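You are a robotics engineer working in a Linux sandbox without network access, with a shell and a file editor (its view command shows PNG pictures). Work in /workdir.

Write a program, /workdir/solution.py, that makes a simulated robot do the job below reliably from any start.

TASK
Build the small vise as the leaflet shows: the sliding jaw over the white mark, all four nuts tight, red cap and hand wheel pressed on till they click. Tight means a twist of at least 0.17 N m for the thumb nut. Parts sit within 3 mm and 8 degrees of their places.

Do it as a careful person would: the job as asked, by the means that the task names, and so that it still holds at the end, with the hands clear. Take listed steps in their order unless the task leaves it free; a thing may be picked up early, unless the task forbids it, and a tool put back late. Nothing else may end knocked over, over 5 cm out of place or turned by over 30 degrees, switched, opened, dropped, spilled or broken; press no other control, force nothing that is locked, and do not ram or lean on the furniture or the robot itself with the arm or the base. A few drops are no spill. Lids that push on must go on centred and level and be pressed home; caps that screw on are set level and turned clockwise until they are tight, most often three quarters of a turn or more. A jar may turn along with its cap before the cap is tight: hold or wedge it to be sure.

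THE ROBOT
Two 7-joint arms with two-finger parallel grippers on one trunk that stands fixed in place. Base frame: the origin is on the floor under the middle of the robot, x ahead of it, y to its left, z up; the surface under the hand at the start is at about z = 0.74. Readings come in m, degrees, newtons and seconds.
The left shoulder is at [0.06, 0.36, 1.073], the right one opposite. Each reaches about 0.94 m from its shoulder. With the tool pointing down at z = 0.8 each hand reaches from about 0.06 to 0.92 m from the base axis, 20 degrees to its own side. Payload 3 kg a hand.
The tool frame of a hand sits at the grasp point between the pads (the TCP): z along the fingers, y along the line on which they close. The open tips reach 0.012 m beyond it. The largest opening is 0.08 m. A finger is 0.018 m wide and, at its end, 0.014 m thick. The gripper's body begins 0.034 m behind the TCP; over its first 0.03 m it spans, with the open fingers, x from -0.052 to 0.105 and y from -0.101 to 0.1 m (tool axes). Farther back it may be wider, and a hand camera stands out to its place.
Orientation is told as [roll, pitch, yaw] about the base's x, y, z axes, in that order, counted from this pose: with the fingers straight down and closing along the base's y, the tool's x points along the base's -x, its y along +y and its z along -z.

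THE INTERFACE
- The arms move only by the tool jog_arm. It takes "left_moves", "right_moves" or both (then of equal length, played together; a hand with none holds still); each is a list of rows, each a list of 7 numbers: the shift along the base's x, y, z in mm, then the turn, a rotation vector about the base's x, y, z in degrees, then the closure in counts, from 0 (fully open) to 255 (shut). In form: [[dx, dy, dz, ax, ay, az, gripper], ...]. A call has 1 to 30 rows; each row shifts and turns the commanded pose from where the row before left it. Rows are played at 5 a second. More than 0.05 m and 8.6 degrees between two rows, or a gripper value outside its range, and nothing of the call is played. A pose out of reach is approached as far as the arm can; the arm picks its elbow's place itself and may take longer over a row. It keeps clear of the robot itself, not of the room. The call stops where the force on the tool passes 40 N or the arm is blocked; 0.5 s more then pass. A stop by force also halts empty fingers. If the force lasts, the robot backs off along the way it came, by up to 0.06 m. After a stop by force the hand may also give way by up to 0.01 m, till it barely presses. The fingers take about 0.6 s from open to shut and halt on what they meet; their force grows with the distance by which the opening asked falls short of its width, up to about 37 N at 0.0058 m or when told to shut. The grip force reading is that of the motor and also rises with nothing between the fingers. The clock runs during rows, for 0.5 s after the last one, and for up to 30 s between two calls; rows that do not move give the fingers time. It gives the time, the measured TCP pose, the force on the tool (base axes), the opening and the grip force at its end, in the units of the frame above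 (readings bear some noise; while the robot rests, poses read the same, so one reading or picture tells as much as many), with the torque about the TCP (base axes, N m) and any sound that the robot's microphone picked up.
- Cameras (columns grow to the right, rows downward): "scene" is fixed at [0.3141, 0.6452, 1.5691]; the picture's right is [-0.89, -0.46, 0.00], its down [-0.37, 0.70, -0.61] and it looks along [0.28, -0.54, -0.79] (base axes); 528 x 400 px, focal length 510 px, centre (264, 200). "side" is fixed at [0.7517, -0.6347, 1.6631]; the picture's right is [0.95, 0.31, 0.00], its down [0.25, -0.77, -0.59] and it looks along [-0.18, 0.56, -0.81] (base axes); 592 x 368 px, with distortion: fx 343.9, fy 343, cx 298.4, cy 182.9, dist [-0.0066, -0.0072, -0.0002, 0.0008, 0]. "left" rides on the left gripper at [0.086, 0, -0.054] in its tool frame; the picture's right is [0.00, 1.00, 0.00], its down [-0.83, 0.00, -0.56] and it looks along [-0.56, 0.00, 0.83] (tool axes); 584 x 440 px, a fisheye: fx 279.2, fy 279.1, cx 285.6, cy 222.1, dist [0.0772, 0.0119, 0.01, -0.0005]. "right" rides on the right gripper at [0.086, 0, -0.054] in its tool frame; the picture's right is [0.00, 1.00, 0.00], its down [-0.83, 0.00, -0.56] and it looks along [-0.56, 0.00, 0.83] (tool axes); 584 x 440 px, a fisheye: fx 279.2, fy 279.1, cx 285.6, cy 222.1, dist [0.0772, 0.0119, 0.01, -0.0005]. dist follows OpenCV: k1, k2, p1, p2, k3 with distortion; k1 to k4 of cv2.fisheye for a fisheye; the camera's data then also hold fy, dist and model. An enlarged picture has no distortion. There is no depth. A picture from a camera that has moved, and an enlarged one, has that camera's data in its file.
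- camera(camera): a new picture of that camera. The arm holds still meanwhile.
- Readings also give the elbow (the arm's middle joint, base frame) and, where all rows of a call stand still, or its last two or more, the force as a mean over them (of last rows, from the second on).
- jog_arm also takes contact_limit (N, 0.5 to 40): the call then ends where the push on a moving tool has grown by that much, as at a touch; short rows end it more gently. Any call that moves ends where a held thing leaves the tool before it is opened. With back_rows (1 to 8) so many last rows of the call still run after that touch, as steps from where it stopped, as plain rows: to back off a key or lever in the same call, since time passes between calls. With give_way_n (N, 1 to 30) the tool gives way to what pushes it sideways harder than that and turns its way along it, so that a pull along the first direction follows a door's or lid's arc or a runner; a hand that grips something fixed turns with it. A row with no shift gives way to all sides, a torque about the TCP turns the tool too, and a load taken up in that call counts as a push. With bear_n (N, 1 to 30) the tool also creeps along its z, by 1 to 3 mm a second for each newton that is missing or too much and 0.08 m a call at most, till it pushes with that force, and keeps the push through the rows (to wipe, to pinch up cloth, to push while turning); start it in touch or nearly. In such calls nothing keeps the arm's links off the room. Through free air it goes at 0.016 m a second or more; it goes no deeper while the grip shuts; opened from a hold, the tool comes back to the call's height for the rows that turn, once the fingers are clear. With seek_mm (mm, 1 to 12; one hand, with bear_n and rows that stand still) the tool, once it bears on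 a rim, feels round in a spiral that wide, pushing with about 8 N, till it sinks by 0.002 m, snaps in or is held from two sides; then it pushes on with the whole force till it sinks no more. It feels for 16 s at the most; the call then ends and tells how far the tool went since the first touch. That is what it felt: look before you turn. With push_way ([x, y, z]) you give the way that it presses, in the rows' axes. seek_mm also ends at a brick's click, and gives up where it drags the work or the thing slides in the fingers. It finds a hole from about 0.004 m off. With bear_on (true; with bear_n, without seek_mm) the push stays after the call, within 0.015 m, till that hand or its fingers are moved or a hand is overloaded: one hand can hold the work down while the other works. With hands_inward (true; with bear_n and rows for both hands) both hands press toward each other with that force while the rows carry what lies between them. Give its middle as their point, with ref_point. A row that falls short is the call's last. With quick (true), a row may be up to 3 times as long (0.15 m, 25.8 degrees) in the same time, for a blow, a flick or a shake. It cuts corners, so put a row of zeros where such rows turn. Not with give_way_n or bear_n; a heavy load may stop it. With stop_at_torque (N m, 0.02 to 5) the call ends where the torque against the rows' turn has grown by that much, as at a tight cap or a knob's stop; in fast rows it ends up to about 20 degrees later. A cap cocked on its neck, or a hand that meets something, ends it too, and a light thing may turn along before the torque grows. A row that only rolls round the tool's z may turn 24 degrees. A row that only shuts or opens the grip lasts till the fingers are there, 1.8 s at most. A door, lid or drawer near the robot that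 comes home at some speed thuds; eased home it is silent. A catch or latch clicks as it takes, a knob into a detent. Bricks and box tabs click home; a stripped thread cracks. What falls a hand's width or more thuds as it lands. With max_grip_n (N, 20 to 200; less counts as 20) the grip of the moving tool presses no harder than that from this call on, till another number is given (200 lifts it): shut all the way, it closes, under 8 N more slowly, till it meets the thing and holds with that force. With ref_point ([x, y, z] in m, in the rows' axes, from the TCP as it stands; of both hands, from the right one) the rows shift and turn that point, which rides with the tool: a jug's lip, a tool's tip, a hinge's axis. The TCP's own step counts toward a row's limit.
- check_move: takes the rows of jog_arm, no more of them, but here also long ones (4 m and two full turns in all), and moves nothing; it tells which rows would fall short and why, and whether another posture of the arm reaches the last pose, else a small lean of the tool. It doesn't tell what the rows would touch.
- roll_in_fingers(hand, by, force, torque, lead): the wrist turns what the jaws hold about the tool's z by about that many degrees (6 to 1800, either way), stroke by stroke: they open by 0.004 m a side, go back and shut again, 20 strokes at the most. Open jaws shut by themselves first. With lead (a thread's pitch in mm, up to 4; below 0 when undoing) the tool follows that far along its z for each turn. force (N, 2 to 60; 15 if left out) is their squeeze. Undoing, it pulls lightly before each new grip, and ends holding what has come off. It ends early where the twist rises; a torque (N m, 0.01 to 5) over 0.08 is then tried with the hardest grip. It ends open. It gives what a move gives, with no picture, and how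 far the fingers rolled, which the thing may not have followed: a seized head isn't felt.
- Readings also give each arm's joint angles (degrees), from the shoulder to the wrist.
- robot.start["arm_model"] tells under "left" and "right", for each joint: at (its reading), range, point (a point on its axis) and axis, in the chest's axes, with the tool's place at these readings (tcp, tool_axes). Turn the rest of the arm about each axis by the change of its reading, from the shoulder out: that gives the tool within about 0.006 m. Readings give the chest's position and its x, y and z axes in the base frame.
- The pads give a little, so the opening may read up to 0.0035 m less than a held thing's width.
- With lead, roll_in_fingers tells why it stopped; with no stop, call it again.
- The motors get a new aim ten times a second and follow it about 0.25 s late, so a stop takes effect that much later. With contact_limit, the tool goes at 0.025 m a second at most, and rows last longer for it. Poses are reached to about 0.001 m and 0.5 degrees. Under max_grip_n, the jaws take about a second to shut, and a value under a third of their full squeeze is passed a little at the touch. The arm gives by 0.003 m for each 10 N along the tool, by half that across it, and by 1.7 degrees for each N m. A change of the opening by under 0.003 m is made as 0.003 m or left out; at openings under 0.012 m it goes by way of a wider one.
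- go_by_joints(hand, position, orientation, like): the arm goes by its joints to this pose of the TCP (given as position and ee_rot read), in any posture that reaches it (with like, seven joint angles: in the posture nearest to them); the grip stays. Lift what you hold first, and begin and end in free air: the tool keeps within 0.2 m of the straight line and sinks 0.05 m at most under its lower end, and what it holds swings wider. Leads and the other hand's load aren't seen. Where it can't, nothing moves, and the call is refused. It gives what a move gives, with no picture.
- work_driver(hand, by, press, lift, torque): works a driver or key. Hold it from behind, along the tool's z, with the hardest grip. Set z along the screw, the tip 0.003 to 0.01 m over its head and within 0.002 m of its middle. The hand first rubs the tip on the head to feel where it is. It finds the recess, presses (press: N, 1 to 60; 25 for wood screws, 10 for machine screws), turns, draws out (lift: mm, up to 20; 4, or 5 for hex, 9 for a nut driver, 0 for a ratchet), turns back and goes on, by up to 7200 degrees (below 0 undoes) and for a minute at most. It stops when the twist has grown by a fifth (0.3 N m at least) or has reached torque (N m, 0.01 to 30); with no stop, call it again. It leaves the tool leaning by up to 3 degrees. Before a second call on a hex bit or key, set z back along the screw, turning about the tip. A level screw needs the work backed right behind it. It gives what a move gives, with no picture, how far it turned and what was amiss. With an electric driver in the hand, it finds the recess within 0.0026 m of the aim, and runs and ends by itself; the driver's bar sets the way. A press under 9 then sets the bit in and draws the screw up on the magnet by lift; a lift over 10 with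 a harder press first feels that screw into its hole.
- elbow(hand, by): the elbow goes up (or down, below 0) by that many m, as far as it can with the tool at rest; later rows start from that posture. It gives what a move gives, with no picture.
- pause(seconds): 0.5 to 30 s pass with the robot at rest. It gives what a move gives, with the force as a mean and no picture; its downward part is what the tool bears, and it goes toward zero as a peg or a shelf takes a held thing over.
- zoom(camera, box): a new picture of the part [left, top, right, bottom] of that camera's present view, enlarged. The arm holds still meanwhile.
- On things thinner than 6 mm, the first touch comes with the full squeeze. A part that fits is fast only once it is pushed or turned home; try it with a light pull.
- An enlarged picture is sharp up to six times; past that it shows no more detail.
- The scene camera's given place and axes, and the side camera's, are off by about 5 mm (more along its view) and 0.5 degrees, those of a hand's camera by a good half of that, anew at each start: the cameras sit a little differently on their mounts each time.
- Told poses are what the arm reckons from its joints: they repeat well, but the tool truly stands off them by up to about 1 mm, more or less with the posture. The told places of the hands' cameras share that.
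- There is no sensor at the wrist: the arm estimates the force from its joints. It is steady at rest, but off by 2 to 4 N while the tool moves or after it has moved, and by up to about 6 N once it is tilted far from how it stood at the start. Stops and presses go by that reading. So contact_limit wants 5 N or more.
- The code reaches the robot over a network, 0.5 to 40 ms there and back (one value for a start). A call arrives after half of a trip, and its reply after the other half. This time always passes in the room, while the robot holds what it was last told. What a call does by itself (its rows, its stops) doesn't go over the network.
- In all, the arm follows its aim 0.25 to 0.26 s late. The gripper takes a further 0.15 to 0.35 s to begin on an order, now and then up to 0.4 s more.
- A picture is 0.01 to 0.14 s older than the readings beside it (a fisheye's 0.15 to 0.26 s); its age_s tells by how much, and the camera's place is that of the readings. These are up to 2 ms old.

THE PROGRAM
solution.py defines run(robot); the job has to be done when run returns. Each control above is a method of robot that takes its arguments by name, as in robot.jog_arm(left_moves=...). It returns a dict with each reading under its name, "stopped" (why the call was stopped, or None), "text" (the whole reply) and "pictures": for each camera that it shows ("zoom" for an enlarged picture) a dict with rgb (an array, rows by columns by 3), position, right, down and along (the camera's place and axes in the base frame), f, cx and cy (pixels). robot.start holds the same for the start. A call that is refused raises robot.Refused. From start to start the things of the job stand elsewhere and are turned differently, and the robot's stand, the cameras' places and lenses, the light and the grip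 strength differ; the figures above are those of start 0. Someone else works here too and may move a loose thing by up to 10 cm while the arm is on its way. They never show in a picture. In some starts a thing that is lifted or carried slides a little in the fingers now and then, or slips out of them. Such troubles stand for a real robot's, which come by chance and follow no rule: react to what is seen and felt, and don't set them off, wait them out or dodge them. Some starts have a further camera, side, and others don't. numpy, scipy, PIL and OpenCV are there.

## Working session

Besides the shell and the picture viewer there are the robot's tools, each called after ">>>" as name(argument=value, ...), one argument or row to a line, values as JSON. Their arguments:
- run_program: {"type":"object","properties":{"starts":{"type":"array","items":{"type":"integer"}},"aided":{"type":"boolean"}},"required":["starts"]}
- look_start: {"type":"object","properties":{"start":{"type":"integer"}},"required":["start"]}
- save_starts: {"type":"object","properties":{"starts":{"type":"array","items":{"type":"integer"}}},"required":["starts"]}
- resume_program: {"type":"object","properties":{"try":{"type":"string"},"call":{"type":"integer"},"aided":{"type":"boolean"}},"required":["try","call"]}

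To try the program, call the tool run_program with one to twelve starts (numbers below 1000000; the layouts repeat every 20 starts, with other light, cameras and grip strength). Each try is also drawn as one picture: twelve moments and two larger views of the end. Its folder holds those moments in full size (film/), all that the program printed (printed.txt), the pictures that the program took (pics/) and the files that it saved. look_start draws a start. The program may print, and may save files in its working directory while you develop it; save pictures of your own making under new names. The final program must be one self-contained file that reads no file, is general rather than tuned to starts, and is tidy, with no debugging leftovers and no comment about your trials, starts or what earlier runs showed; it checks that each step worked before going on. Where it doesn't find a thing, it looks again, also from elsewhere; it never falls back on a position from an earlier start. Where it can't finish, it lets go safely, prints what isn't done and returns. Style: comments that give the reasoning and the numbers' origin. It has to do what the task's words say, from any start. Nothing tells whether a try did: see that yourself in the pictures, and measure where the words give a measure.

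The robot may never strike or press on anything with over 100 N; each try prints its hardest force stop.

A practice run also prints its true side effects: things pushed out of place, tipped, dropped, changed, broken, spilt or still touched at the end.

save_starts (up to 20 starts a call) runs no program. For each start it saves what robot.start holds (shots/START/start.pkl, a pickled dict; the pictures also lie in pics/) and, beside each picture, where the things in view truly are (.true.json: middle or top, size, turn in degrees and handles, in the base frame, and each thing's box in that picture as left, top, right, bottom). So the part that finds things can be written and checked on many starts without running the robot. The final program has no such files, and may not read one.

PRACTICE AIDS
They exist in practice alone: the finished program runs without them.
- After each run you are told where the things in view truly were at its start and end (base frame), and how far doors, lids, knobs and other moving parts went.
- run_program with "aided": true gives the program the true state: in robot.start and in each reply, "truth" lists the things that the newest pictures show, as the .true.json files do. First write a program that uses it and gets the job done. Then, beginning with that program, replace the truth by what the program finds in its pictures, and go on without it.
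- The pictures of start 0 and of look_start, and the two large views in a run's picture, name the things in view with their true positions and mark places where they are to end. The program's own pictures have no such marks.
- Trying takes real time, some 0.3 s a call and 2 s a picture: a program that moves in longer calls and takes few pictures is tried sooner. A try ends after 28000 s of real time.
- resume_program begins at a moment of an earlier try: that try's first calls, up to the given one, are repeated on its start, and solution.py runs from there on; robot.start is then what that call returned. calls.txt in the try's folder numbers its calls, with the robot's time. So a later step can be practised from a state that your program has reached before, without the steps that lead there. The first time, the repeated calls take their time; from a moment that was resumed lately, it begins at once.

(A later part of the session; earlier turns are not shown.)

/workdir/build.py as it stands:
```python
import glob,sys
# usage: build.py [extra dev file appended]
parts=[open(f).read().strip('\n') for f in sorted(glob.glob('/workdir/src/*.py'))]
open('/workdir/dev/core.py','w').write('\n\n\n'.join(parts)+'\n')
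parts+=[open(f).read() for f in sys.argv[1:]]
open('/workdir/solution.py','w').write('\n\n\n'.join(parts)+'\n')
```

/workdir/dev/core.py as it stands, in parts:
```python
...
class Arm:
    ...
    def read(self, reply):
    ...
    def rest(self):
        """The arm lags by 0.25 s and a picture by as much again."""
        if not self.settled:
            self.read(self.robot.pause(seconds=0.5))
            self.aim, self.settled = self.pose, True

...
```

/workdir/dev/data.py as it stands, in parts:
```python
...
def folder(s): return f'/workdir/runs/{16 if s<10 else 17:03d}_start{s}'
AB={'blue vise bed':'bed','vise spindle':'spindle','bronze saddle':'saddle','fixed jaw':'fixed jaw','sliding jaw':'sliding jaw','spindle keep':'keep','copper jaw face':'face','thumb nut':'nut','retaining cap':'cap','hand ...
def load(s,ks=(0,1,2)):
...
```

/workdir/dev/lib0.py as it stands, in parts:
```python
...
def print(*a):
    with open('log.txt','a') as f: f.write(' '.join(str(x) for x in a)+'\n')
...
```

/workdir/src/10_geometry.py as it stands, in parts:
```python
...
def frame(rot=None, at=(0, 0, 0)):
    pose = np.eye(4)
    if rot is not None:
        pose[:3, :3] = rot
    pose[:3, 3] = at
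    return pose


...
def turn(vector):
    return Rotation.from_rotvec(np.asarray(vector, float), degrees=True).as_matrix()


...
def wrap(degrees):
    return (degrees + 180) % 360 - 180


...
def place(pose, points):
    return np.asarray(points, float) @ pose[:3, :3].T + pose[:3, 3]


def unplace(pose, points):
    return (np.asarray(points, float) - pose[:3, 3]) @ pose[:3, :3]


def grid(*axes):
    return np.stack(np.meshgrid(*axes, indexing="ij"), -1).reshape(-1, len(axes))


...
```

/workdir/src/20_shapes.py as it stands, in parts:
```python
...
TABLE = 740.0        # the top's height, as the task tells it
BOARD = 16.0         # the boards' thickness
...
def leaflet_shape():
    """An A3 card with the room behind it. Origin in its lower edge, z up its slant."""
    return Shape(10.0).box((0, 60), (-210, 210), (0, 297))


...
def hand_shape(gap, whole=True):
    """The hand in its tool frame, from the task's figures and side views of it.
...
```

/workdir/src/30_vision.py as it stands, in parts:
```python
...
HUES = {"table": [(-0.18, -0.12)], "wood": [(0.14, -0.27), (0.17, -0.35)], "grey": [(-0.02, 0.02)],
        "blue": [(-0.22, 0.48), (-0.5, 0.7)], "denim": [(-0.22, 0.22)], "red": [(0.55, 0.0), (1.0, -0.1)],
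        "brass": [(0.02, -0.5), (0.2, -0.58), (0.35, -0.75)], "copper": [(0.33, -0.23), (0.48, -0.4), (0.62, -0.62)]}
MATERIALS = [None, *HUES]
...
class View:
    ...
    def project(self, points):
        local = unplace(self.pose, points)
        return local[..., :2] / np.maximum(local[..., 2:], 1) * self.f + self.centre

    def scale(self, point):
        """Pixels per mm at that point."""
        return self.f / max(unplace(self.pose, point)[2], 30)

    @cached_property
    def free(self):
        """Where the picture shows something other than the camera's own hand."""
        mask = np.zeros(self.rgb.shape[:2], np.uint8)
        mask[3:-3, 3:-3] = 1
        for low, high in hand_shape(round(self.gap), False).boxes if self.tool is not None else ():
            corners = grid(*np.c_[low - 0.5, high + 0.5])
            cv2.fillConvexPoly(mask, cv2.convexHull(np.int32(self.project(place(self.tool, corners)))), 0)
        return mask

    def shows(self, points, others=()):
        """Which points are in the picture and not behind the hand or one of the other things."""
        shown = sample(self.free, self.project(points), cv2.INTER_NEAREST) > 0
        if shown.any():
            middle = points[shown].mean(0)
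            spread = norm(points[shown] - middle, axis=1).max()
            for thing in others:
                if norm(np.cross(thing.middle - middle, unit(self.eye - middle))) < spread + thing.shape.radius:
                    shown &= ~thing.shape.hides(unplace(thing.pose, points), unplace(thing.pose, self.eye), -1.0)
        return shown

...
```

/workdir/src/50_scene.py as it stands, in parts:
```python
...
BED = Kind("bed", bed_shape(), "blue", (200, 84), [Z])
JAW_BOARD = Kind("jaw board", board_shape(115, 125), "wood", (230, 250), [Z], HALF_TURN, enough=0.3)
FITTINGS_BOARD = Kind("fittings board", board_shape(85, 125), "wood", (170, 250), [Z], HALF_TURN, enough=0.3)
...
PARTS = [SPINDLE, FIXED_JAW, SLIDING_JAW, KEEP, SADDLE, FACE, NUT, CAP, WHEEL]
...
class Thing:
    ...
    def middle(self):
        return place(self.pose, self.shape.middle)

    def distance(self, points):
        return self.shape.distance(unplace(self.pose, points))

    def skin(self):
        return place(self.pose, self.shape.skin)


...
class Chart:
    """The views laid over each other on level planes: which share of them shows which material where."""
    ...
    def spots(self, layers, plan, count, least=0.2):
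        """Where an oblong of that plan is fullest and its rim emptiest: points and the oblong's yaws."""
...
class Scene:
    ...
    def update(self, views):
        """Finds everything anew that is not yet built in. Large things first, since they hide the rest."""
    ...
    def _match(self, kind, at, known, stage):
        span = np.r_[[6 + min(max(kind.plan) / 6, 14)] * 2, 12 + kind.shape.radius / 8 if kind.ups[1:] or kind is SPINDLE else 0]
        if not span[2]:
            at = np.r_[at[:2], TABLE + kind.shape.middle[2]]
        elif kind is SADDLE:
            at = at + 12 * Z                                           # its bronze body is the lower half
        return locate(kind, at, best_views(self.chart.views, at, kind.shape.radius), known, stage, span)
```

```bash
cd /workdir && cat src/40_arm.py src/50_scene.py
```

```text
# ---------------------------------------------------------------------------------------------
# The arms.
# ---------------------------------------------------------------------------------------------

DOWN = np.diag([-1.0, 1.0, -1.0])      # the tool's axes at roll, pitch and yaw 0
CAMERA = frame(turn(-34.17 * Y) @ turn(90 * Z), (86, 0, -54))     # in the tool frame, as the task tells it
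OPEN = 80.0


def tool_down(at, yaw):
    return frame(turn(yaw * Z) @ DOWN, at)


class Arm:
    """One arm with its gripper and camera. Rows count from the commanded pose, so that is kept as aim."""

    def __init__(self, robot, side):
        self.robot, self.side, self.sign = robot, side, 1 if side == "left" else -1
        self.chain = {name: np.array(value, float) for name, value in robot.start["arm_model"][side].items()}
        self.chest = frame(np.array(robot.start["chest axes"]).T, 1000 * np.array(robot.start["chest position"]))
        self.shoulder = place(self.chest, 1000 * self.chain["point"][0])
        self.lens = robot.start["pictures"][side]
        self.camera, self.grey = CAMERA, np.ones(3)
        self.read(robot.start)
        self.aim, self.opening, self.settled = self.pose, self.gap, True

    def read(self, reply):
        def value(name):
            return np.array(reply[f"{self.side}_{name}"], float)

        rot = Rotation.from_euler("xyz", value("ee_rot"), degrees=True).as_matrix() @ DOWN
        self.pose = frame(rot, 1000 * value("position"))
        self.gap, self.force, self.torque = 1000 * float(value("finger_gap")), value("wrist_force"), value("wrist_torque")
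        self.text = reply.get("text", "")
        self.stopped = reply.get("stopped") or "out of reach" in self.text

    # --- poses and paths ---

    def _split(self, pose):
        """A pose as place, lean, yaw and the last joint's angle, which follows the yaw from the arm's plane."""
        lean = swing(-Z, pose[:3, 2])
        plane = heading(pose[:3, 3] - self.shoulder)
        wrist = wrap(self.sign * (heading((lean.T @ pose[:3, :3] @ DOWN)[:, 0]) - plane) + 45) - 45
        return np.r_[pose[:3, 3], turn_of(lean), plane + self.sign * wrist], wrist

    def strain(self, poses):
        """How far elbow and forearm must twist for each pose (degrees); infinite where it is out of reach.

        Damped least squares on the robot's own arm model, with every joint 4 degrees short of its ends."""
        chain, goals = self.chain, inv(self.chest) @ np.array(poses)
        low, high = (chain["range"] + (4, -4)).T
        wrists = np.array([self._split(pose)[1] for pose in poses])
        joints = np.array([[-self.sign * heading(pose[:3, 3] - self.shoulder), 10, 0, 125, 0, 50, wrist]
                           for pose, wrist in zip(poses, wrists)]).clip(low, high)
        loose = np.ones_like(joints)
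        for _ in range(24):
            rot, at, axes, points = np.tile(np.eye(3), (len(goals), 1, 1)), np.zeros((len(goals), 3)), [], []
            for k in range(7):
                axes.append(rot @ unit(chain["axis"][k]))
                points.append(rot @ chain["point"][k] + at)
                step = turn(axes[k] * (joints[:, k:k + 1] - chain["at"][k]))
                rot, at = step @ rot, np.einsum("nij,nj->ni", step, at - points[k]) + points[k]
            tcp = rot @ chain["tcp"] + at
            miss = np.c_[3 * (goals[:, :3, 3] / 1000 - tcp),            # 1 m counts as 3 radians
                         np.radians(turn_of(goals[:, :3, :3] @ chain["tool_axes"] @ rot.transpose(0, 2, 1)))]
            slopes = np.stack([np.c_[3 * np.cross(a, tcp - p), a] for a, p in zip(axes, points)], 2) * loose[:, None]
            pull = np.linalg.solve(slopes @ slopes.transpose(0, 2, 1) + 0.002 * np.eye(6), miss[..., None])
            wanted = joints + np.degrees(slopes.transpose(0, 2, 1) @ pull)[..., 0].clip(-20, 20)
            joints = wanted.clip(low, high)
            loose = np.where(wanted == joints, 1, 0.1)
        reached = (norm(miss, axis=1) < 0.004) & (np.abs(wrists + 45) < 158)
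        return np.where(reached, np.abs(joints[:, 2]) + 0.3 * np.abs(joints[:, 4]), np.inf)

    def path(self, start, goals, step=40.0):
        """Poses for rows from start through the goals. The hand turns the way that its last joint allows."""
        poses = []
        for goal in goals:
            a, b = self._split(start)[0], self._split(goal)[0]
            turning = norm(b[3:6] - a[3:6]) + abs(b[6] - a[6])
            count = int(np.ceil(max(norm(b[:3] - a[:3]) / step, turning / min(8.3, step), 1e-6)))
            for s in a + np.arange(1, count + 1)[:, None] / count * (b - a):
                poses.append(frame(turn(s[3:6]) @ turn(s[6] * Z) @ DOWN, s[:3]))
            start = goal
        return poses

    def _rows(self, poses):
        grip = float(np.clip(255 * (1 - self.opening / OPEN), 0, 255))
        return [[*(b[:3, 3] - a[:3, 3]).tolist(), *turn_of(b[:3, :3] @ a[:3, :3].T).tolist(), grip]
                for a, b in zip([self.aim] + poses, poses)]

    def reaches(self, goals):
        """Asks the robot whether it can follow the whole way."""
        poses = self.path(self.aim, goals, 100)
        poses = poses[::-(len(poses) // 30 + 1)][::-1]
        try:
            return "would fall short" not in self.robot.check_move(**{f"{self.side}_moves": self._rows(poses)})["text"]
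        except self.robot.Refused:
            return False

    # --- moving ---

    def play(self, poses, **options):
        """Plays rows through the poses. False if the robot stopped them."""
        for k in range(0, len(poses), 30):
            self.read(self.robot.jog_arm(**{f"{self.side}_moves": self._rows(poses[k:k + 30])}, **options))
            self.settled = False
            self.aim = poses[k:k + 30][-1]
            if self.stopped or "bear_n" in options:
                self.aim = self.pose
            if self.stopped:
                return False
        return True

    def go(self, *goals, step=40.0, **options):
        return self.play(self.path(self.aim, goals, step), **options)

    def rest(self):
        """The arm lags by 0.25 s and a picture by as much again."""
        if not self.settled:
            self.read(self.robot.pause(seconds=0.5))
            self.aim, self.settled = self.pose, True

    def grip(self, opening, **options):
        self.opening = opening
        self.play([self.aim], **options)

    # --- looking ---

    def look(self, points):
        """An enlarged picture of the part of the fisheye's view that holds these points."""
        self.rest()
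        local = unplace(self.pose @ self.camera, points)
        theta = np.arccos(unit(local)[:, 2:])
        bent = theta * np.polyval([*self.lens["dist"][::-1], 1], theta ** 2)
        size = np.array(self.lens["rgb"].shape[1::-1])
        uv = np.clip(unit(local[:, :2]) * bent * self.lens["f"] + (self.lens["cx"], self.lens["cy"]), 0, size)
        half = np.maximum(np.ptp(uv, axis=0) / 2, size[0] / 12)       # it is sharp up to six times
        middle = np.clip((uv.min(0) + uv.max(0)) / 2, half, size - half)
        reply = self.robot.zoom(camera=self.side, box=[int(v) for v in np.r_[middle - half, middle + half]])
        return View(reply["pictures"]["zoom"], self.pose @ self.camera, self.pose, self.gap, self.grey)

    def calibrate(self):
        """Finds how the camera truly sits (some mm and 0.3 degrees off) from where it sees the fingers."""
        lines = finger_edges(self.gap)
        view = self.look(place(self.pose, grid((-15, 15), (-50, 50), (-20, 15))))
        view.tool = None
        guesses = [moved(self.pose, by) for by in grid(*[np.arange(-12, 13, 3.0)] * 3)]
        fits = [fit(lines, pose, [view], reach=2, slack=(4, 4, 4, 0.5, 0.5, 0.5), pivot=view.pose)
                for pose in search(lines, guesses, [view], grid(*[(-1, 0, 1)] * 3), 1.2, count=5)]
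        pose, share = max(fits, key=lambda found: found[1])
        self.camera = inv(pose) @ view.pose
        self.grey = view.rgb[-90:-20, 100:-100].mean((0, 1))       # the hand's body serves as a grey card
        return share
# ---------------------------------------------------------------------------------------------
# Finding the things on the table.
# ---------------------------------------------------------------------------------------------

SIDES = [Z, -Z, X, -X, Y, -Y]
HALF_TURN = [np.eye(4), frame(turn(180 * Z))]
SPINS = [frame(turn(a * Z)) for a in range(0, 360, 15)]


@dataclass(eq=False)
class Kind:
    name: str
    shape: Shape
    material: str
    plan: tuple                  # its length and width from above
    ups: list                    # its own directions that can point up when it rests; the usual one first
    twins: list = field(default_factory=lambda: [np.eye(4)])      # turns that leave it the same
    count: int = 1
    enough: float = 0.42         # the share of matching edges that shows it is there; bare ground gives under 0.3

    def resting(self, up, yaw, at):
        """Its pose when it rests with its middle over the point at."""
        rot = turn(yaw * Z) @ swing(up, Z)
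        return frame(rot, at - rot @ self.shape.middle * (1, 1, 0) - Z * (self.shape.skin @ up).min())

    def attitudes(self, stage):
        """Rotations to search: as it usually rests, then leaning or on other sides, then any."""
        step = np.clip(np.degrees(5 / self.shape.radius), 2, 14)
        if self.twins is SPINS:
            ups = [self.ups, [turn(a * X) @ Z for a in np.arange(step, 180, step)], []][stage]
        else:
            leaning = [turn(lean * turn(a * Z) @ X) @ self.ups[0] for lean in (12, 24, 35) for a in range(0, 360, 45)]
            ups = [self.ups[:1], self.ups[1:] + leaning, sphere(70)][stage] if stage == 0 or self.ups[1:] else []
        return [turn(yaw * Z) @ swing(up, Z) for up in ups
                for yaw in np.arange(0, 360, 360 if self.twins is SPINS and abs(up[2]) == 1 else step * (1 + stage / 2))]


BED = Kind("bed", bed_shape(), "blue", (200, 84), [Z])
JAW_BOARD = Kind("jaw board", board_shape(115, 125), "wood", (230, 250), [Z], HALF_TURN, enough=0.3)
FITTINGS_BOARD = Kind("fittings board", board_shape(85, 125), "wood", (170, 250), [Z], HALF_TURN, enough=0.3)
SPINDLE = Kind("spindle", spindle_shape(), "grey", (210, 12), [Y], SPINS, enough=0.3)
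FIXED_JAW = Kind("fixed jaw", jaw_shape(-16, 26, (-STUD_Y, STUD_Y), 3.6), "grey", (80, 40), SIDES)
SLIDING_JAW = Kind("sliding jaw", jaw_shape(-22, 28, (0,), 6.5), "grey", (80, 46), SIDES)
KEEP = Kind("keep", keep_shape(), "grey", (80, 32), SIDES, HALF_TURN)
SADDLE = Kind("saddle", saddle_shape(), "brass", (40, 28), [Z, X, -X, Y, -Y], HALF_TURN)
FACE = Kind("face", face_shape(), "copper", (52, 14), [Z, X, -X], [np.eye(4), frame(turn(180 * X), (0, 0, 24))], 2)
NUT = Kind("nut", nut_shape(), "brass", (22, 22), [Z, unit(np.array([0, 5, 4.6])), Y, -Z], SPINS, 4)
CAP = Kind("cap", cap_shape(), "red", (20, 20), [Z, Y, -Z], SPINS)
WHEEL = Kind("wheel", wheel_shape(), "grey", (50, 20), [Y, -Z, unit(np.array([0, 12, 15.7]))], SPINS, enough=0.36)
PARTS = [SPINDLE, FIXED_JAW, SLIDING_JAW, KEEP, SADDLE, FACE, NUT, CAP, WHEEL]


@dataclass(eq=False)
class Thing:
    shape: Shape
    pose: np.ndarray
    kind: Kind = None

    @property
    def middle(self):
        return place(self.pose, self.shape.middle)

    def distance(self, points):
        return self.shape.distance(unplace(self.pose, points))

    def skin(self):
        return place(self.pose, self.shape.skin)


def settled(kind, pose):
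    """The pose put exactly at rest on the table or a board, if it is nearly so; else None."""
    middle = place(pose, kind.shape.middle)
    for twin in kind.twins[:1] if kind.twins is SPINS else kind.twins:
        rot = (pose @ twin)[:3, :3]
        for up in kind.ups:
            if kind.twins is SPINS:
                rot = rot @ turn((heading(rot[2]) - 90) * Z)           # spun so that its y points most upward
            if angle(rot @ up, Z) < 8 - kind.shape.radius / 25:
                yaw = turn_of(swing(rot @ up, Z) @ rot @ swing(Z, up))[2]
                for level in (TABLE, TABLE + BOARD):
                    rest = kind.resting(up, yaw, np.r_[middle[:2], level])
                    if abs(place(rest, kind.shape.middle)[2] - middle[2]) < 3:
                        return rest
    return None


def best_views(views, middle, radius, count=4):
    """The views that show that spot best, one for each place of a camera."""
    ring = middle + radius * sphere(20)
    ranked = sorted(((view.shows(ring).mean() ** 2 * view.scale(middle) * unit(view.eye - middle)[2], k)
                     for k, view in enumerate(views)), reverse=True)
    chosen = []
    for worth, k in ranked:
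        if worth > 0.15 * ranked[0][0] and (radius > 80 or all(norm(views[k].eye - v.eye) > 20 for v in chosen)):
            chosen.append(views[k])
    return chosen[:count + 2 * (radius > 80)]


def hue_share(kind, pose, views, others):
    """How much of what the views should show of the thing has its colour (or the white of a glare)."""
    middle = kind.shape.middle
    points = place(pose, middle + 0.8 * (kind.shape.skin[::len(kind.shape.skin) // 100 + 1] - middle))
    labels = np.concatenate([view.materials(points[view.shows(points, others)]) for view in views])
    return (np.sum(labels == MATERIALS.index(kind.material)) + 0.5 * np.sum(
        (labels == MATERIALS.index("grey")) & (kind.material != "grey"))) / (len(labels) + 1)


def locate(kind, middle, views, others, stage, span=(12, 12, 12), shape=None):
    """Searches round middle for a thing of that kind. Gives its pose and how well it matches (0 to 1)."""
    shape = shape or kind.shape
    poses = [frame(rot, middle - rot @ shape.middle) for rot in kind.attitudes(stage)]
    if not (poses and views):
        return None, 0.0
    step = 2 + min(shape.radius / 50, 2)
    shifts = grid(*[step * np.arange(-(s // step), s // step + 1) for s in span])
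    slack = (8, 8, 6, 10, 10, 10) if kind.ups[1:] else (10, 10, 1.5, 0.3, 0.3, 5)
    found = [fit(shape, pose, views, others, 1.6 * step, slack) for pose in search(shape, poses, views[:3], shifts, step, others, 4)]
    return max(((pose, share * min(1.0, 0.4 + hue_share(kind, pose, views, others))) for pose, share in found),
               key=lambda pair: pair[1])


class Chart:
    """The views laid over each other on level planes: which share of them shows which material where."""

    CELL = 4.0
    XS, YS = np.arange(150, 1050, CELL), np.arange(-850, 750, CELL)       # all that the arms can reach

    def __init__(self, views):
        self.views, self.plane = views, grid(self.XS, self.YS, [0])
        self.counts = lru_cache(maxsize=None)(self._counts)
        self.green = self.share("table", TABLE + 3) > 0
        solid = cv2.morphologyEx(np.uint8(self.share("table", TABLE + 3) > 0.5), cv2.MORPH_OPEN, np.ones((7, 7)))
        self.top = cv2.fillConvexPoly(0 * solid, cv2.convexHull(cv2.findNonZero(solid)), 1) > 0

    def _counts(self, z):
        counts = np.zeros((len(MATERIALS), len(self.plane)), np.uint8)
        for view in self.views:
            counts[view.materials(self.plane + z * Z), np.arange(len(self.plane))] += 1
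        return counts.reshape(-1, len(self.XS), len(self.YS))

    def share(self, material, z):
        counts = self.counts(z)
        return np.float32(counts[MATERIALS.index(material)]) / np.maximum(counts[1:].sum(0, dtype=np.uint8), 2)

    def at(self, layer, points):
        return sample(np.float32(layer), (points[..., 1::-1] - (self.YS[0], self.XS[0])) / self.CELL)

    def spots(self, layers, plan, count, least=0.2):
        """Where an oblong of that plan is fullest and its rim emptiest: points and the oblong's yaws."""
        reach = int(norm(plan) / 2 / self.CELL) + 4
        cells = grid(*[self.CELL * np.arange(-reach, reach + 1)] * 2, [0])
        best, which = np.zeros(self.top.shape, np.float32), np.zeros((*self.top.shape, 2))
        for yaw in np.arange(0, 180, 180 if plan[0] == plan[1] else max(2, 1000 / max(plan))):
            out = (np.abs(cells @ turn(yaw * Z))[:, :2] - np.array(plan) / 2).max(1).reshape(2 * reach + 1, -1)
            inside, rim = out <= 0, (out > 4) & (out < 13)
            for z, layer in layers.items():
                match = cv2.filter2D(layer, -1, np.float32(inside / inside.sum() - 0.7 * rim / rim.sum()))
                which[match > best] = z, yaw
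                best = np.maximum(best, match)
        found = []
        while len(found) < count and best.max() > least:
            i, j = np.unravel_index(best.argmax(), best.shape)
            found.append((np.array([self.XS[i], self.YS[j], which[i, j, 0]]), which[i, j, 1]))
            cv2.circle(best, (int(j), int(i)), int((max(plan) / 4 + 10) / self.CELL), 0, -1)
        return found


class Scene:
    """What is known of the table: its things, the leaflet and the heaps of cloth."""

    def __init__(self):
        self.bed, self.built, self.loose, self.boards, self.cradles, self.leaflet = None, [], [], [], [], []

    def update(self, views):
        """Finds everything anew that is not yet built in. Large things first, since they hide the rest."""
        self.chart = chart = Chart(views)
        hidden = np.float32(chart.top & ~chart.green)
        self.leaflet = []
        for at, yaw in chart.spots({TABLE: hidden * (chart.share("wood", TABLE + 3) < 0.5)}, (170, 420), 1, 0.5):
            self.leaflet = [Thing(leaflet_shape(), frame(turn((wrap(2 * yaw) / 2) * Z), at) @ frame(turn(27 * Y), -85 * X))]
        self.heights = self._heaps()
        self.boards, self.loose = [], []
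        self.boards = self._find([JAW_BOARD, FITTINGS_BOARD], [TABLE + BOARD / 2])
        if not self.built:
            self.bed = None
        self.bed = (self._find([BED], [TABLE + 30]) or [None])[0]
        wanted = [kind for kind in PARTS for _ in range(kind.count - sum(thing.kind is kind for thing in self.built))]
        self.loose = self._find(wanted, TABLE + np.arange(8, 100 if self.built else 50, 11))

    def _heaps(self):
        """Heights of the large blue or yellow things: as high as no view sees the table through them."""
        chart = self.chart
        cloth = (chart.share("denim", TABLE + 3) + chart.share("brass", TABLE + 3) > 0.6) & ~chart.green
        cloth = cv2.morphologyEx(np.uint8(cloth), cv2.MORPH_CLOSE, np.ones((3, 3)))
        _, patches, sizes, _ = cv2.connectedComponentsWithStats(cv2.morphologyEx(cloth, cv2.MORPH_OPEN, np.ones((4, 4))))
        inside = (patches > 0) & (sizes[patches, cv2.CC_STAT_AREA] * chart.CELL ** 2 > 5000)
        heights = np.zeros(inside.shape, np.float32)
        for z in range(20, 170, 20):
            heights[inside] = z
            inside &= chart.share("denim", TABLE + z) + chart.share("brass", TABLE + z) > 0.8
        return heights

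    def solids(self):
        return ([self.bed] if self.bed else []) + self.built + self.loose + self.boards

    def _find(self, wanted, heights):
        """Finds things of the wanted kinds. The best matches are taken first and explain their spots."""
        chart, found, wanted = self.chart, [], list(wanted)
        for stage in range(3):
            for _ in range(2):
                known = self.solids() + found
                matches = [(*self._match(kind, at, known, stage), kind) for kind in dict.fromkeys(wanted)
                           for at, _ in chart.spots(self._layers(kind, heights, known), kind.plan,
                                                    wanted.count(kind) + (4 if kind.material == "grey" else 2) // (1 + stage))]
                before = len(wanted)
                for pose, share, kind in sorted(matches, key=lambda match: -match[1] / match[2].enough):
                    thing = Thing(kind.shape, pose, kind)
                    thing.share = share, stage
                    if kind in wanted and share > kind.enough * (1.25, 1.1, 1)[stage] and not any(
                            np.mean(other.distance(thing.skin()) < -2) > 0.1 or other.distance(thing.middle[None]) < 0
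                            for other in found + self.built):
                        found.append(thing)
                        wanted.remove(kind)
                self.tried = getattr(self, 'tried', []) + [(stage, k.name, round(s, 2)) for _, s, k in matches]
                if len(wanted) == before:
                    break
        return found

    def _layers(self, kind, heights, known):
        """Where the kind's material shows on the table's top and no known thing explains it."""
        chart, layers = self.chart, {}
        for z in heights:
            layer = chart.share(kind.material, z) * chart.top * (cv2.dilate(self.heights, np.ones((3, 3))) == 0)
            cells = np.flatnonzero(layer)
            for thing in known + self.leaflet:
                if thing in self.leaflet:
                    x, y, _ = unplace(thing.pose, chart.plane[cells] + TABLE * Z).T
                    layer.flat[cells[(x > -5) & (np.abs(y) < 215 + x)]] = 0
                elif thing not in self.boards:
                    layer.flat[cells[thing.distance(chart.plane[cells] + z * Z) < 5]] = 0
            layers[z] = layer
        return layers

    def _match(self, kind, at, known, stage):
        span = np.r_[[6 + min(max(kind.plan) / 6, 14)] * 2, 12 + kind.shape.radius / 8 if kind.ups[1:] or kind is SPINDLE else 0]
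        if not span[2]:
            at = np.r_[at[:2], TABLE + kind.shape.middle[2]]
        elif kind is SADDLE:
            at = at + 12 * Z                                           # its bronze body is the lower half
        return locate(kind, at, best_views(self.chart.views, at, kind.shape.radius), known, stage, span)
```

```bash
cd /workdir && cat dev/data.py dev/c5.py dev/debug.py dev/c7.py; ls dev
```

```text
import pickle,sys,os
sys.path.insert(0,'/workdir/dev')
from core import *
exec(open('/workdir/dev/debug.py').read())
def folder(s): return f'/workdir/runs/{16 if s<10 else 17:03d}_start{s}'
AB={'blue vise bed':'bed','vise spindle':'spindle','bronze saddle':'saddle','fixed jaw':'fixed jaw','sliding jaw':'sliding jaw','spindle keep':'keep','copper jaw face':'face','thumb nut':'nut','retaining cap':'cap','hand wheel':'wheel','fittings board':'fittings board','jaw board':'jaw board','vise leaflet':'leaflet','blue work t-shirt':'shirt','yellow polishing cloth':'cloth'}
def load(s,ks=(0,1,2)):
    d=pickle.load(open(folder(s)+'/survey.pkl','rb')); cams={}
    for side,c in zip(('left','right'),d['cal']):
        view=View(dict(rgb=c['rgb'],f=c['f'],cx=c['centre'][0]+.5,cy=c['centre'][1]+.5),CAMERA,None,c['gap'],None); lines=finger_edges(c['gap'])
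        if c['share']<.6:
            fits=[fit(lines,p,[view],reach=2,slack=(4,4,4,.5,.5,.5),pivot=view.pose) for p in search(lines,[shift(*a) for a in grid(*[np.arange(-9,10,3.)]*3)],[view],grid(*[(-1,0,1)]*3),1.2,count=5)]
            c['camera']=inv(max(fits,key=lambda f:f[1])[0])@CAMERA
        cams[side]=c['camera'],c['rgb'][-90:-20,100:-100].mean((0,1))
    views=[]
    for v in d['views']:
        if v['k'] in ks:
            w=View(v,v['tool']@cams[v['side']][0],v['tool'],v['gap'],cams[v['side']][1]); w.key=(v['side'],v['k']); views.append(w)
    truth=[]
    for t in d['truth'].values():
        c=1000*np.array(t['centre'])
        if t['name'] in AB and not any(AB[t['name']]==u['kind'] and norm(u['c']-c)<5 for u in truth): truth.append(dict(t,kind=AB[t['name']],c=c))
    return views,truth,d['start']
def true_pose(t):
    if 'yaw' not in t: return None
    k=t['kind']; c=t['c']; R=turn(t['yaw']*Z)
    if k=='spindle':
        h=turn((t['yaw']+90)*Z)@X; return frame(np.c_[np.cross(Z,h),Z,h],c)@shift(z=57.7)
    if t['tilt']>2: return None
    off={'bed':(0,0,39.5),'fixed jaw':(5,0,15),'sliding jaw':(3,0,15),'keep':(0,0,7),'saddle':(0,0,33),'face':(6,0,12),'nut':(0,0,7.5),'cap':(0,0,7),'fittings board':(0,0,8),'jaw board':(0,0,14.5)}.get(k)
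    if off is None: return None
    return frame(R@turn(180*Z*(k=='sliding jaw')),c)@shift(*-np.array(off))
from data import *
import time
ks=(0,1,2)
for s in map(int,sys.argv[1:]):
    views,truth,_=load(s,ks); t0=time.time(); sc=Scene(); sc.update(views); out=[]
    things=sc.solids()
    for t in truth:
        if t['kind'] in('shirt','cloth','leaflet'): continue
        m=[x for x in things if x.kind.name==t['kind']]
        if not m: out.append(f"MISS {t['kind']}"); continue
        x=min(m,key=lambda x:norm(x.middle-t['c'])); e=x.middle-t['c']
        if 'board' in t['kind']: e[2]=0
        tilt=angle(x.pose[:3,2],Z); P=true_pose(t); de=abs(tilt-t['tilt'])
        if x.kind is FACE: de=min(de,abs(180-tilt-t['tilt']))
        if P is not None: de=angle(P[:3,2],x.pose[:3,2]) if x.kind.twins is SPINS else min(norm(turn_of((inv(P)@x.pose@w)[:3,:3])) for w in x.kind.twins)
        bad=norm(e)>4.5 or de>7
        out.append(f"{'BAD ' if bad else ''}{t['kind'][:5]} {x.share[0]:.2f}{'/'+str(x.share[1]) if x.share[1] else ''}"+(f" {e} {de:.0f}" if bad else ''))
    print(s,f'{time.time()-t0:.0f}s',len(sc.leaflet),', '.join(out),flush=True)
    pickle.dump([(x.kind.name,x.pose) for x in things],open(f'/workdir/pics/found{s}.pkl','wb'))
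# ---- debug layer (never part of the final file) ----
import pickle as _pk, time as _tm
np.set_printoptions(precision=2,suppress=True,linewidth=200)
def log(*a):
    with open('log.txt','a') as f: f.write(' '.join(str(x) for x in a)+'\n')
def ps(T): return f"{T[:3,3]} r{turn_of(T[:3,:3])}"
def draw(view,items,name):
    im=view.rgb[:,:,::-1].copy()
    for (shape,pose,others),col in zip(items,[(0,0,255),(0,255,0),(255,0,255),(0,255,255)]*9):
        P,_=view.outline(shape,pose,others)
        for u in view.project(place(pose,P)): cv2.circle(im,(int(u[0]*16),int(u[1]*16)),14,col,-1,cv2.LINE_AA,4)
    cv2.imwrite(name,im)
class Spy:
    def __init__(s,r):
        s.r=r; s.start=dict(r.start)
        if 'left' not in (s.start.get('pictures') or {}) or 'arm_model' not in s.start:
            o=_pk.load(open('/workdir/shots/0/start.pkl','rb')); s.start['pictures']=o['pictures']; s.start.setdefault('arm_model',o['arm_model'])
        s.t0=_tm.time(); s.Refused=r.Refused; s.n=0; s.truth=r.start.get('truth'); s.time=0
    def __getattr__(s,k):
        f=getattr(s.r,k)
        def call(**a):
            s.n+=1; rep=f(**a); s.time=rep.get('time',s.time)
            if rep.get('truth'): s.truth=rep['truth']
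            odd=[l for l in rep.get('text','').split('\n') if not l.startswith(('time','left_','right_','chest','stops so far','left joints allow','right joints allow','every row')) and 'wrist_force' not in l[:40]]
            if odd and k!='zoom': log('   #',s.n,k,' | '.join(odd)[:400],rep.get('left_joint angles') if 'short' in str(odd) else '',rep.get('right_joint angles') if 'short' in str(odd) else '')
            return rep
        return call
from data import *
import cProfile,pstats
ims=[]
for s in (0,5):
    views,truth,_=load(s); sc=Scene(); pr=cProfile.Profile(); pr.runcall(sc.update,views) if s==0 else None
    if s==0: pstats.Stats(pr).sort_stats('cumtime').print_stats(22); print([t for t in sc.tried if t[1]=='wheel'])
    else: sc.chart=Chart(views); sc.heights=sc._heaps()
    L=sc._layers(WHEEL if s==0 else NUT,[748,759,770,781],sc.solids()); ims.append(np.hstack([np.uint8(255*l) for l in L.values()]+[np.uint8(sc.heights*1.5)]))
cv2.imwrite('/workdir/pics/m.png',np.vstack(ims))
__pycache__
c1.py
c2.py
c3.py
c4.py
c5.py
c6.py
c7.py
core.py
data.py
debug.py
e1.py
e2.py
e3.py
e4.py
e5.py
e6.py
elib.py
head.py
lib0.py
m1.py
m2.py
m3.py
m4.py
m5.py
m6.py
m7.py
measure.py
t1.py
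```

```bash
cd /workdir && python - <<'EOF'
import re
p='src/30_vision.py'; s=open(p).read()
old=s[s.index("    @cached_property\n    def free(self):"):s.index("    def shows(self")]
new='''    def covered(self, shape, pose, grow):
        """Where the picture shows the shape's bulk, grown by so much."""
        mask = np.zeros(self.rgb.shape[:2], np.uint8)
        for low, high in [*shape.boxes, *(np.array([(x - r, y - r, a), (x + r, y + r, b)]) for x, y, r, a, b in shape.rods)]:
            corners = place(pose, grid(*np.c_[low - grow, high + grow]))
            cv2.fillConvexPoly(mask, cv2.convexHull(np.int32(self.project(corners))), 1)
        return mask

    @cached_property
    def free(self):
        """Where the picture shows something other than the camera's own hand."""
        mask = np.zeros(self.rgb.shape[:2], np.uint8)
        mask[3:-3, 3:-3] = 1
        if self.tool is None:
            return mask
        return mask & ~self.covered(hand_shape(round(self.gap), False), self.tool, 0.5)

'''
s=s.replace(old,new)
open(p,'w').write(s)

p='src/50_scene.py'; s=open(p).read()
old=s[s.index("class Chart:"):s.index("    def at(self, layer")]
new='''class Chart:
    """The views laid over each other on level planes: which share of them shows which material where."""

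    CELL = 4.0
    XS, YS = np.arange(150, 1050, CELL), np.arange(-850, 750, CELL)       # all that the arms can reach

    def __init__(self, views):
        self.views, self.top = views, None
        green = self.shares([TABLE + 3])[TABLE + 3]["table"]
        solid = cv2.morphologyEx(np.uint8(green > 0.5), cv2.MORPH_OPEN, np.ones((7, 7)))
        self.top = cv2.fillConvexPoly(0 * solid, cv2.convexHull(cv2.findNonZero(solid)), 1)
        self.hidden = (self.top > 0) & (green == 0)

    def _homography(self, view, z):
        """From a cell's column and row on the plane at height z to the view's pixels."""
        cells = np.array([[0, self.CELL, self.XS[0]], [self.CELL, 0, self.YS[0]], [0, 0, z], [0, 0, 1]])
        return np.array([[view.f, 0, view.centre[0]], [0, view.f, view.centre[1]], Z]) @ inv(view.pose)[:3] @ cells

    def shares(self, heights, known=None):
        """For each height and material, its share. Given known things, all that shows them or lies beyond
        the table's top is left out, so that it casts no ghosts on the other planes."""
        counts = np.zeros((len(heights), len(MATERIALS), len(self.XS), len(self.YS)), np.uint8)
        for view in self.views:
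            labels = view.labels
            if known is not None:
                labels = labels * cv2.warpPerspective(self.top, self._homography(view, TABLE), labels.shape[::-1])
                for thing in known:
                    labels *= 1 - view.covered(thing.shape, thing.pose, 1 + thing.shape.radius / 25)
            for k, z in enumerate(heights):
                counts[k] += cv2.warpPerspective(labels, self._homography(view, z), (len(self.YS), len(self.XS)),
                                                 flags=cv2.INTER_NEAREST | cv2.WARP_INVERSE_MAP) == np.c_[:len(MATERIALS)][..., None]
        return {z: dict(zip(HUES, np.float32(count[1:]) / np.maximum(count[1:].sum(0, dtype=np.uint8), 3)))
                for z, count in zip(heights, counts)}

'''
s=s.replace(old,new)
old=s[s.index("    def update(self, views):"):s.index("    def _match(self")]
new='''    def update(self, views):
        """Finds everything anew that is not yet built in. Large things first, since they hide the rest."""
        self.chart = chart = Chart(views)
        shares = chart.shares(TABLE + np.arange(3, 170, 20))
        self.leaflet = []
        for at, yaw in chart.spots({TABLE: np.float32(chart.hidden & (shares[TABLE + 3]["wood"] < 0.5))}, (170, 420), 1, 0.5):
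            self.leaflet = [Thing(leaflet_shape(), frame(turn((wrap(2 * yaw) / 2) * Z), at) @ frame(turn(27 * Y), -85 * X))]
        self.heights = self._heaps(shares)
        self.boards, self.loose = [], []
        self.boards = self._find([JAW_BOARD, FITTINGS_BOARD], [TABLE + BOARD / 2])
        if not self.built:
            self.bed = None
        self.bed = (self._find([BED], [TABLE + 30]) or [None])[0]
        wanted = [kind for kind in PARTS for _ in range(kind.count - sum(thing.kind is kind for thing in self.built))]
        self.loose = self._find(wanted, TABLE + np.arange(8, 100 if self.built else 50, 11))

    def _heaps(self, shares):
        """Heights of the large blue or yellow things: as high as no view sees the table through them."""
        cloth = {z: share["denim"] + share["brass"] for z, share in shares.items()}
        patches = cv2.morphologyEx(np.uint8((cloth[TABLE + 3] > 0.6) & self.chart.hidden), cv2.MORPH_CLOSE, np.ones((3, 3)))
        _, patches, sizes, _ = cv2.connectedComponentsWithStats(cv2.morphologyEx(patches, cv2.MORPH_OPEN, np.ones((4, 4))))
        inside = (patches > 0) & (sizes[patches, cv2.CC_STAT_AREA] * Chart.CELL ** 2 > 5000)
        heights = np.zeros(inside.shape, np.float32)
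        for z in list(cloth)[1:]:
            heights[inside] = z - TABLE
            inside &= cloth[z] > 0.8
        return heights

    def solids(self):
        return ([self.bed] if self.bed else []) + self.built + self.loose + self.boards

    def _find(self, wanted, heights):
        """Finds things of the wanted kinds. The best matches are taken first and explain their spots."""
        chart, found, wanted = self.chart, [], list(wanted)
        for stage in range(3):
            for _ in range(3):
                known, before = self.solids() + found, len(wanted)
                shares = chart.shares(heights, [thing for thing in known if thing not in self.boards] + self.leaflet)
                matches = [(*self._match(kind, at, known, stage), kind) for kind in dict.fromkeys(wanted)
                           for at, _ in chart.spots(self._layers(kind, shares), kind.plan,
                                                    wanted.count(kind) + (4 if kind.material == "grey" else 2) // (1 + stage))]
                for pose, share, kind in sorted(matches, key=lambda match: -match[1] / match[2].enough):
                    thing = Thing(kind.shape, pose, kind)
                    thing.share = share, stage
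                    if kind in wanted and share > kind.enough * (1.25, 1.1, 1)[stage] and self._has_room(thing, found):
                        found.append(thing)
                        wanted.remove(kind)
                self.tried = getattr(self, 'tried', []) + [(stage, k.name, round(s, 2)) for _, s, k in matches]
                if not wanted:
                    return found
                if len(wanted) == before:
                    break
        return found

    def _has_room(self, thing, found):
        """A true match lies neither in the table nor in something else."""
        return thing.middle[2] > TABLE + 3 and not any(
            other.distance(thing.middle[None]) < 0 or np.mean(other.distance(thing.skin()) < -2) > 0.2
            for other in found + self.solids())

    def _layers(self, kind, shares):
        """Where the kind's material shows, away from the cloth. A glare on it looks grey."""
        clear = cv2.dilate(self.heights, np.ones((5, 5))) == 0
        glare = 0.0 if kind.material == "grey" else 2.0
        return {z: clear * (share[kind.material] + np.minimum(share["grey"], glare * share[kind.material]))
                for z, share in shares.items()}

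'''
s=s.replace(old,new)
open(p,'w').write(s)
EOF
python build.py >/dev/null; cd dev; (python c5.py 0 1 2 3 4 > /tmp/a.txt 2>&1 &) ; python c5.py 5 6 7 8 9 ; sleep 20; cat /tmp/a.txt
```

```text
5 141s 1 bed 0.75, spind 0.36/1, saddl 0.71, fixed 0.80, slidi 0.74, keep 0.83, face 0.69, face 0.76, nut 0.71, BAD nut 0.72 [55.49 61.05 17.31] 179, nut 0.71, nut 0.72, cap 0.77, wheel 0.60, jaw b 0.74, fitti 0.95
6 388s 1 bed 0.69, MISS spindle, saddl 0.65/1, fixed 0.72, slidi 0.73, keep 0.72/1, face 0.68, face 0.63, nut 0.63, nut 0.62, nut 0.71, nut 0.70/1, cap 0.79, wheel 0.51, fitti 0.87, jaw b 0.72
7 33s 1 bed 0.75, spind 0.43, saddl 0.68, fixed 0.82, slidi 0.73, keep 0.83, face 0.68, face 0.61, nut 0.71, nut 0.77, nut 0.75, nut 0.59, cap 0.86, wheel 0.59, jaw b 0.70, fitti 0.87
Still running in the background as job /tmp/bash_jobs.1000/03dbae382361 (pid 4055).
```

```bash
cat /tmp/a.txt; pkill -f c5.py; cd /workdir/dev; cat > c8.py <<'EOF'
from data import *
for s in range(20):
    d=pickle.load(open(folder(s)+'/survey.pkl','rb'))
    T={}
    for t in d['truth'].values():
        if t['name'] in AB: T.setdefault(AB[t['name']],[]).append(t)
    fb=T['fittings board'][0]; jb=T['jaw board'][0]
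    F=frame(turn(fb['yaw']*Z),1000*np.array(fb['centre'])); J=frame(turn(jb['yaw']*Z),1000*np.array(jb['centre']))
    print(s,'wheel',unplace(F,1000*np.array(T['wheel'][0]['centre'])),'fb yaw',fb['yaw'],'spindle',unplace(J,1000*np.array(T['spindle'][0]['centre'])),T['spindle'][0].get('yaw'),jb['yaw'])
EOF
python c8.py
```

```text
0 30s 1 bed 0.70, spind 0.41, saddl 0.70, fixed 0.76, slidi 0.78, keep 0.83, face 0.71, face 0.72, nut 0.70, nut 0.53, nut 0.67, nut 0.72, cap 0.86, wheel 0.63, fitti 0.88, jaw b 0.66
1 27s 1 bed 0.74, spind 0.47, saddl 0.73, fixed 0.79, slidi 0.75, keep 0.83, face 0.70, face 0.69, nut 0.74, nut 0.69, nut 0.62, nut 0.61, cap 0.83, wheel 0.62, jaw b 0.90, fitti 0.83
2 29s 1 bed 0.68, spind 0.44, saddl 0.69, fixed 0.80, slidi 0.74, keep 0.76, face 0.68, face 0.75, nut 0.57, nut 0.67, nut 0.70, nut 0.70, cap 0.68, wheel 0.58, jaw b 0.69, fitti 0.88
3 29s 1 bed 0.80, spind 0.41, saddl 0.71, fixed 0.81, slidi 0.79, keep 0.83, face 0.70, face 0.76, nut 0.66, nut 0.68, nut 0.71, nut 0.73, cap 0.83, wheel 0.63, fitti 0.86, jaw b 0.65
4 32s 1 bed 0.69, spind 0.38, saddl 0.62, fixed 0.69, slidi 0.77, keep 0.79, face 0.68, face 0.67, nut 0.54, BAD nut 0.61 [76.41  0.89 12.1 ] 87, nut 0.57, nut 0.61, cap 0.81, wheel 0.57, jaw b 0.78, fitti 0.85
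0 wheel [41.6  80.09 26.  ] fb yaw -84.0 spindle [  0.76 100.18  16.  ] 176.0 -93.0
1 wheel [41.41 80.29 26.  ] fb yaw -89.0 spindle [  0.25 100.02  16.  ] 179.0 -91.0
2 wheel [40.7  80.36 26.  ] fb yaw -86.0 spindle [  1.3  100.44  16.  ] 170.0 -99.0
3 wheel [41.66 80.46 26.  ] fb yaw -100.0 spindle [  0. 100.  16.] 179.0 -90.0
4 wheel [40.41 80.31 26.  ] fb yaw -89.0 spindle [ -0.01 100.24  16.  ] -176.0 -86.0
5 wheel [41. 80. 26.] fb yaw -90.0 spindle [  0.75 100.32  16.  ] -176.0 -85.0
6 wheel [40.25 79.45 26.  ] fb yaw -92.0 spindle [ -0.24 100.12  16.  ] 177.0 -93.0
7 wheel [41. 80. 26.] fb yaw -90.0 spindle [  0.99 100.17  16.  ] -177.0 -86.0
8 wheel [40.49 80.53 26.  ] fb yaw -97.0 spindle [ -0.24 100.12  16.  ] 177.0 -93.0
9 wheel [40.49 80.53 26.  ] fb yaw -97.0 spindle [  0.49 100.04  16.  ] -179.0 -88.0
10 wheel [40.89 79.71 26.  ] fb yaw -96.0 spindle [  0. 100.  16.] 180.0 -90.0
11 wheel [40.8  80.25 26.  ] fb yaw -104.0 spindle [ -1. 100.  16.] -180.0 -90.0
12 wheel [41. 80. 26.] fb yaw -90.0 spindle [  0.25 100.02  16.  ] 178.0 -91.0
13 wheel [40.52 80.02 26.  ] fb yaw -94.0 spindle [ 0.4 99.5 16. ] -175.0 -84.0
14 wheel [40.45 79.58 26.  ] fb yaw -76.0 spindle [  0.51 100.08  16.  ] 177.0 -92.0
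15 wheel [40.7  80.36 26.  ] fb yaw -86.0 spindle [  0.25 100.02  16.  ] 177.0 -91.0
16 wheel [41.39 79.29 26.  ] fb yaw -89.0 spindle [ -0.25 100.02  16.  ] -179.0 -89.0
17 wheel [40.79 80.71 26.  ] fb yaw -96.0 spindle [  1. 100.  16.] 179.0 -90.0
18 wheel [41. 80. 26.] fb yaw -90.0 spindle [  0.49 100.04  16.  ] -178.0 -88.0
19 wheel [40.52 80.02 26.  ] fb yaw -94.0 spindle [ 0.59 99.69 16.  ] 166.0 -103.0
```

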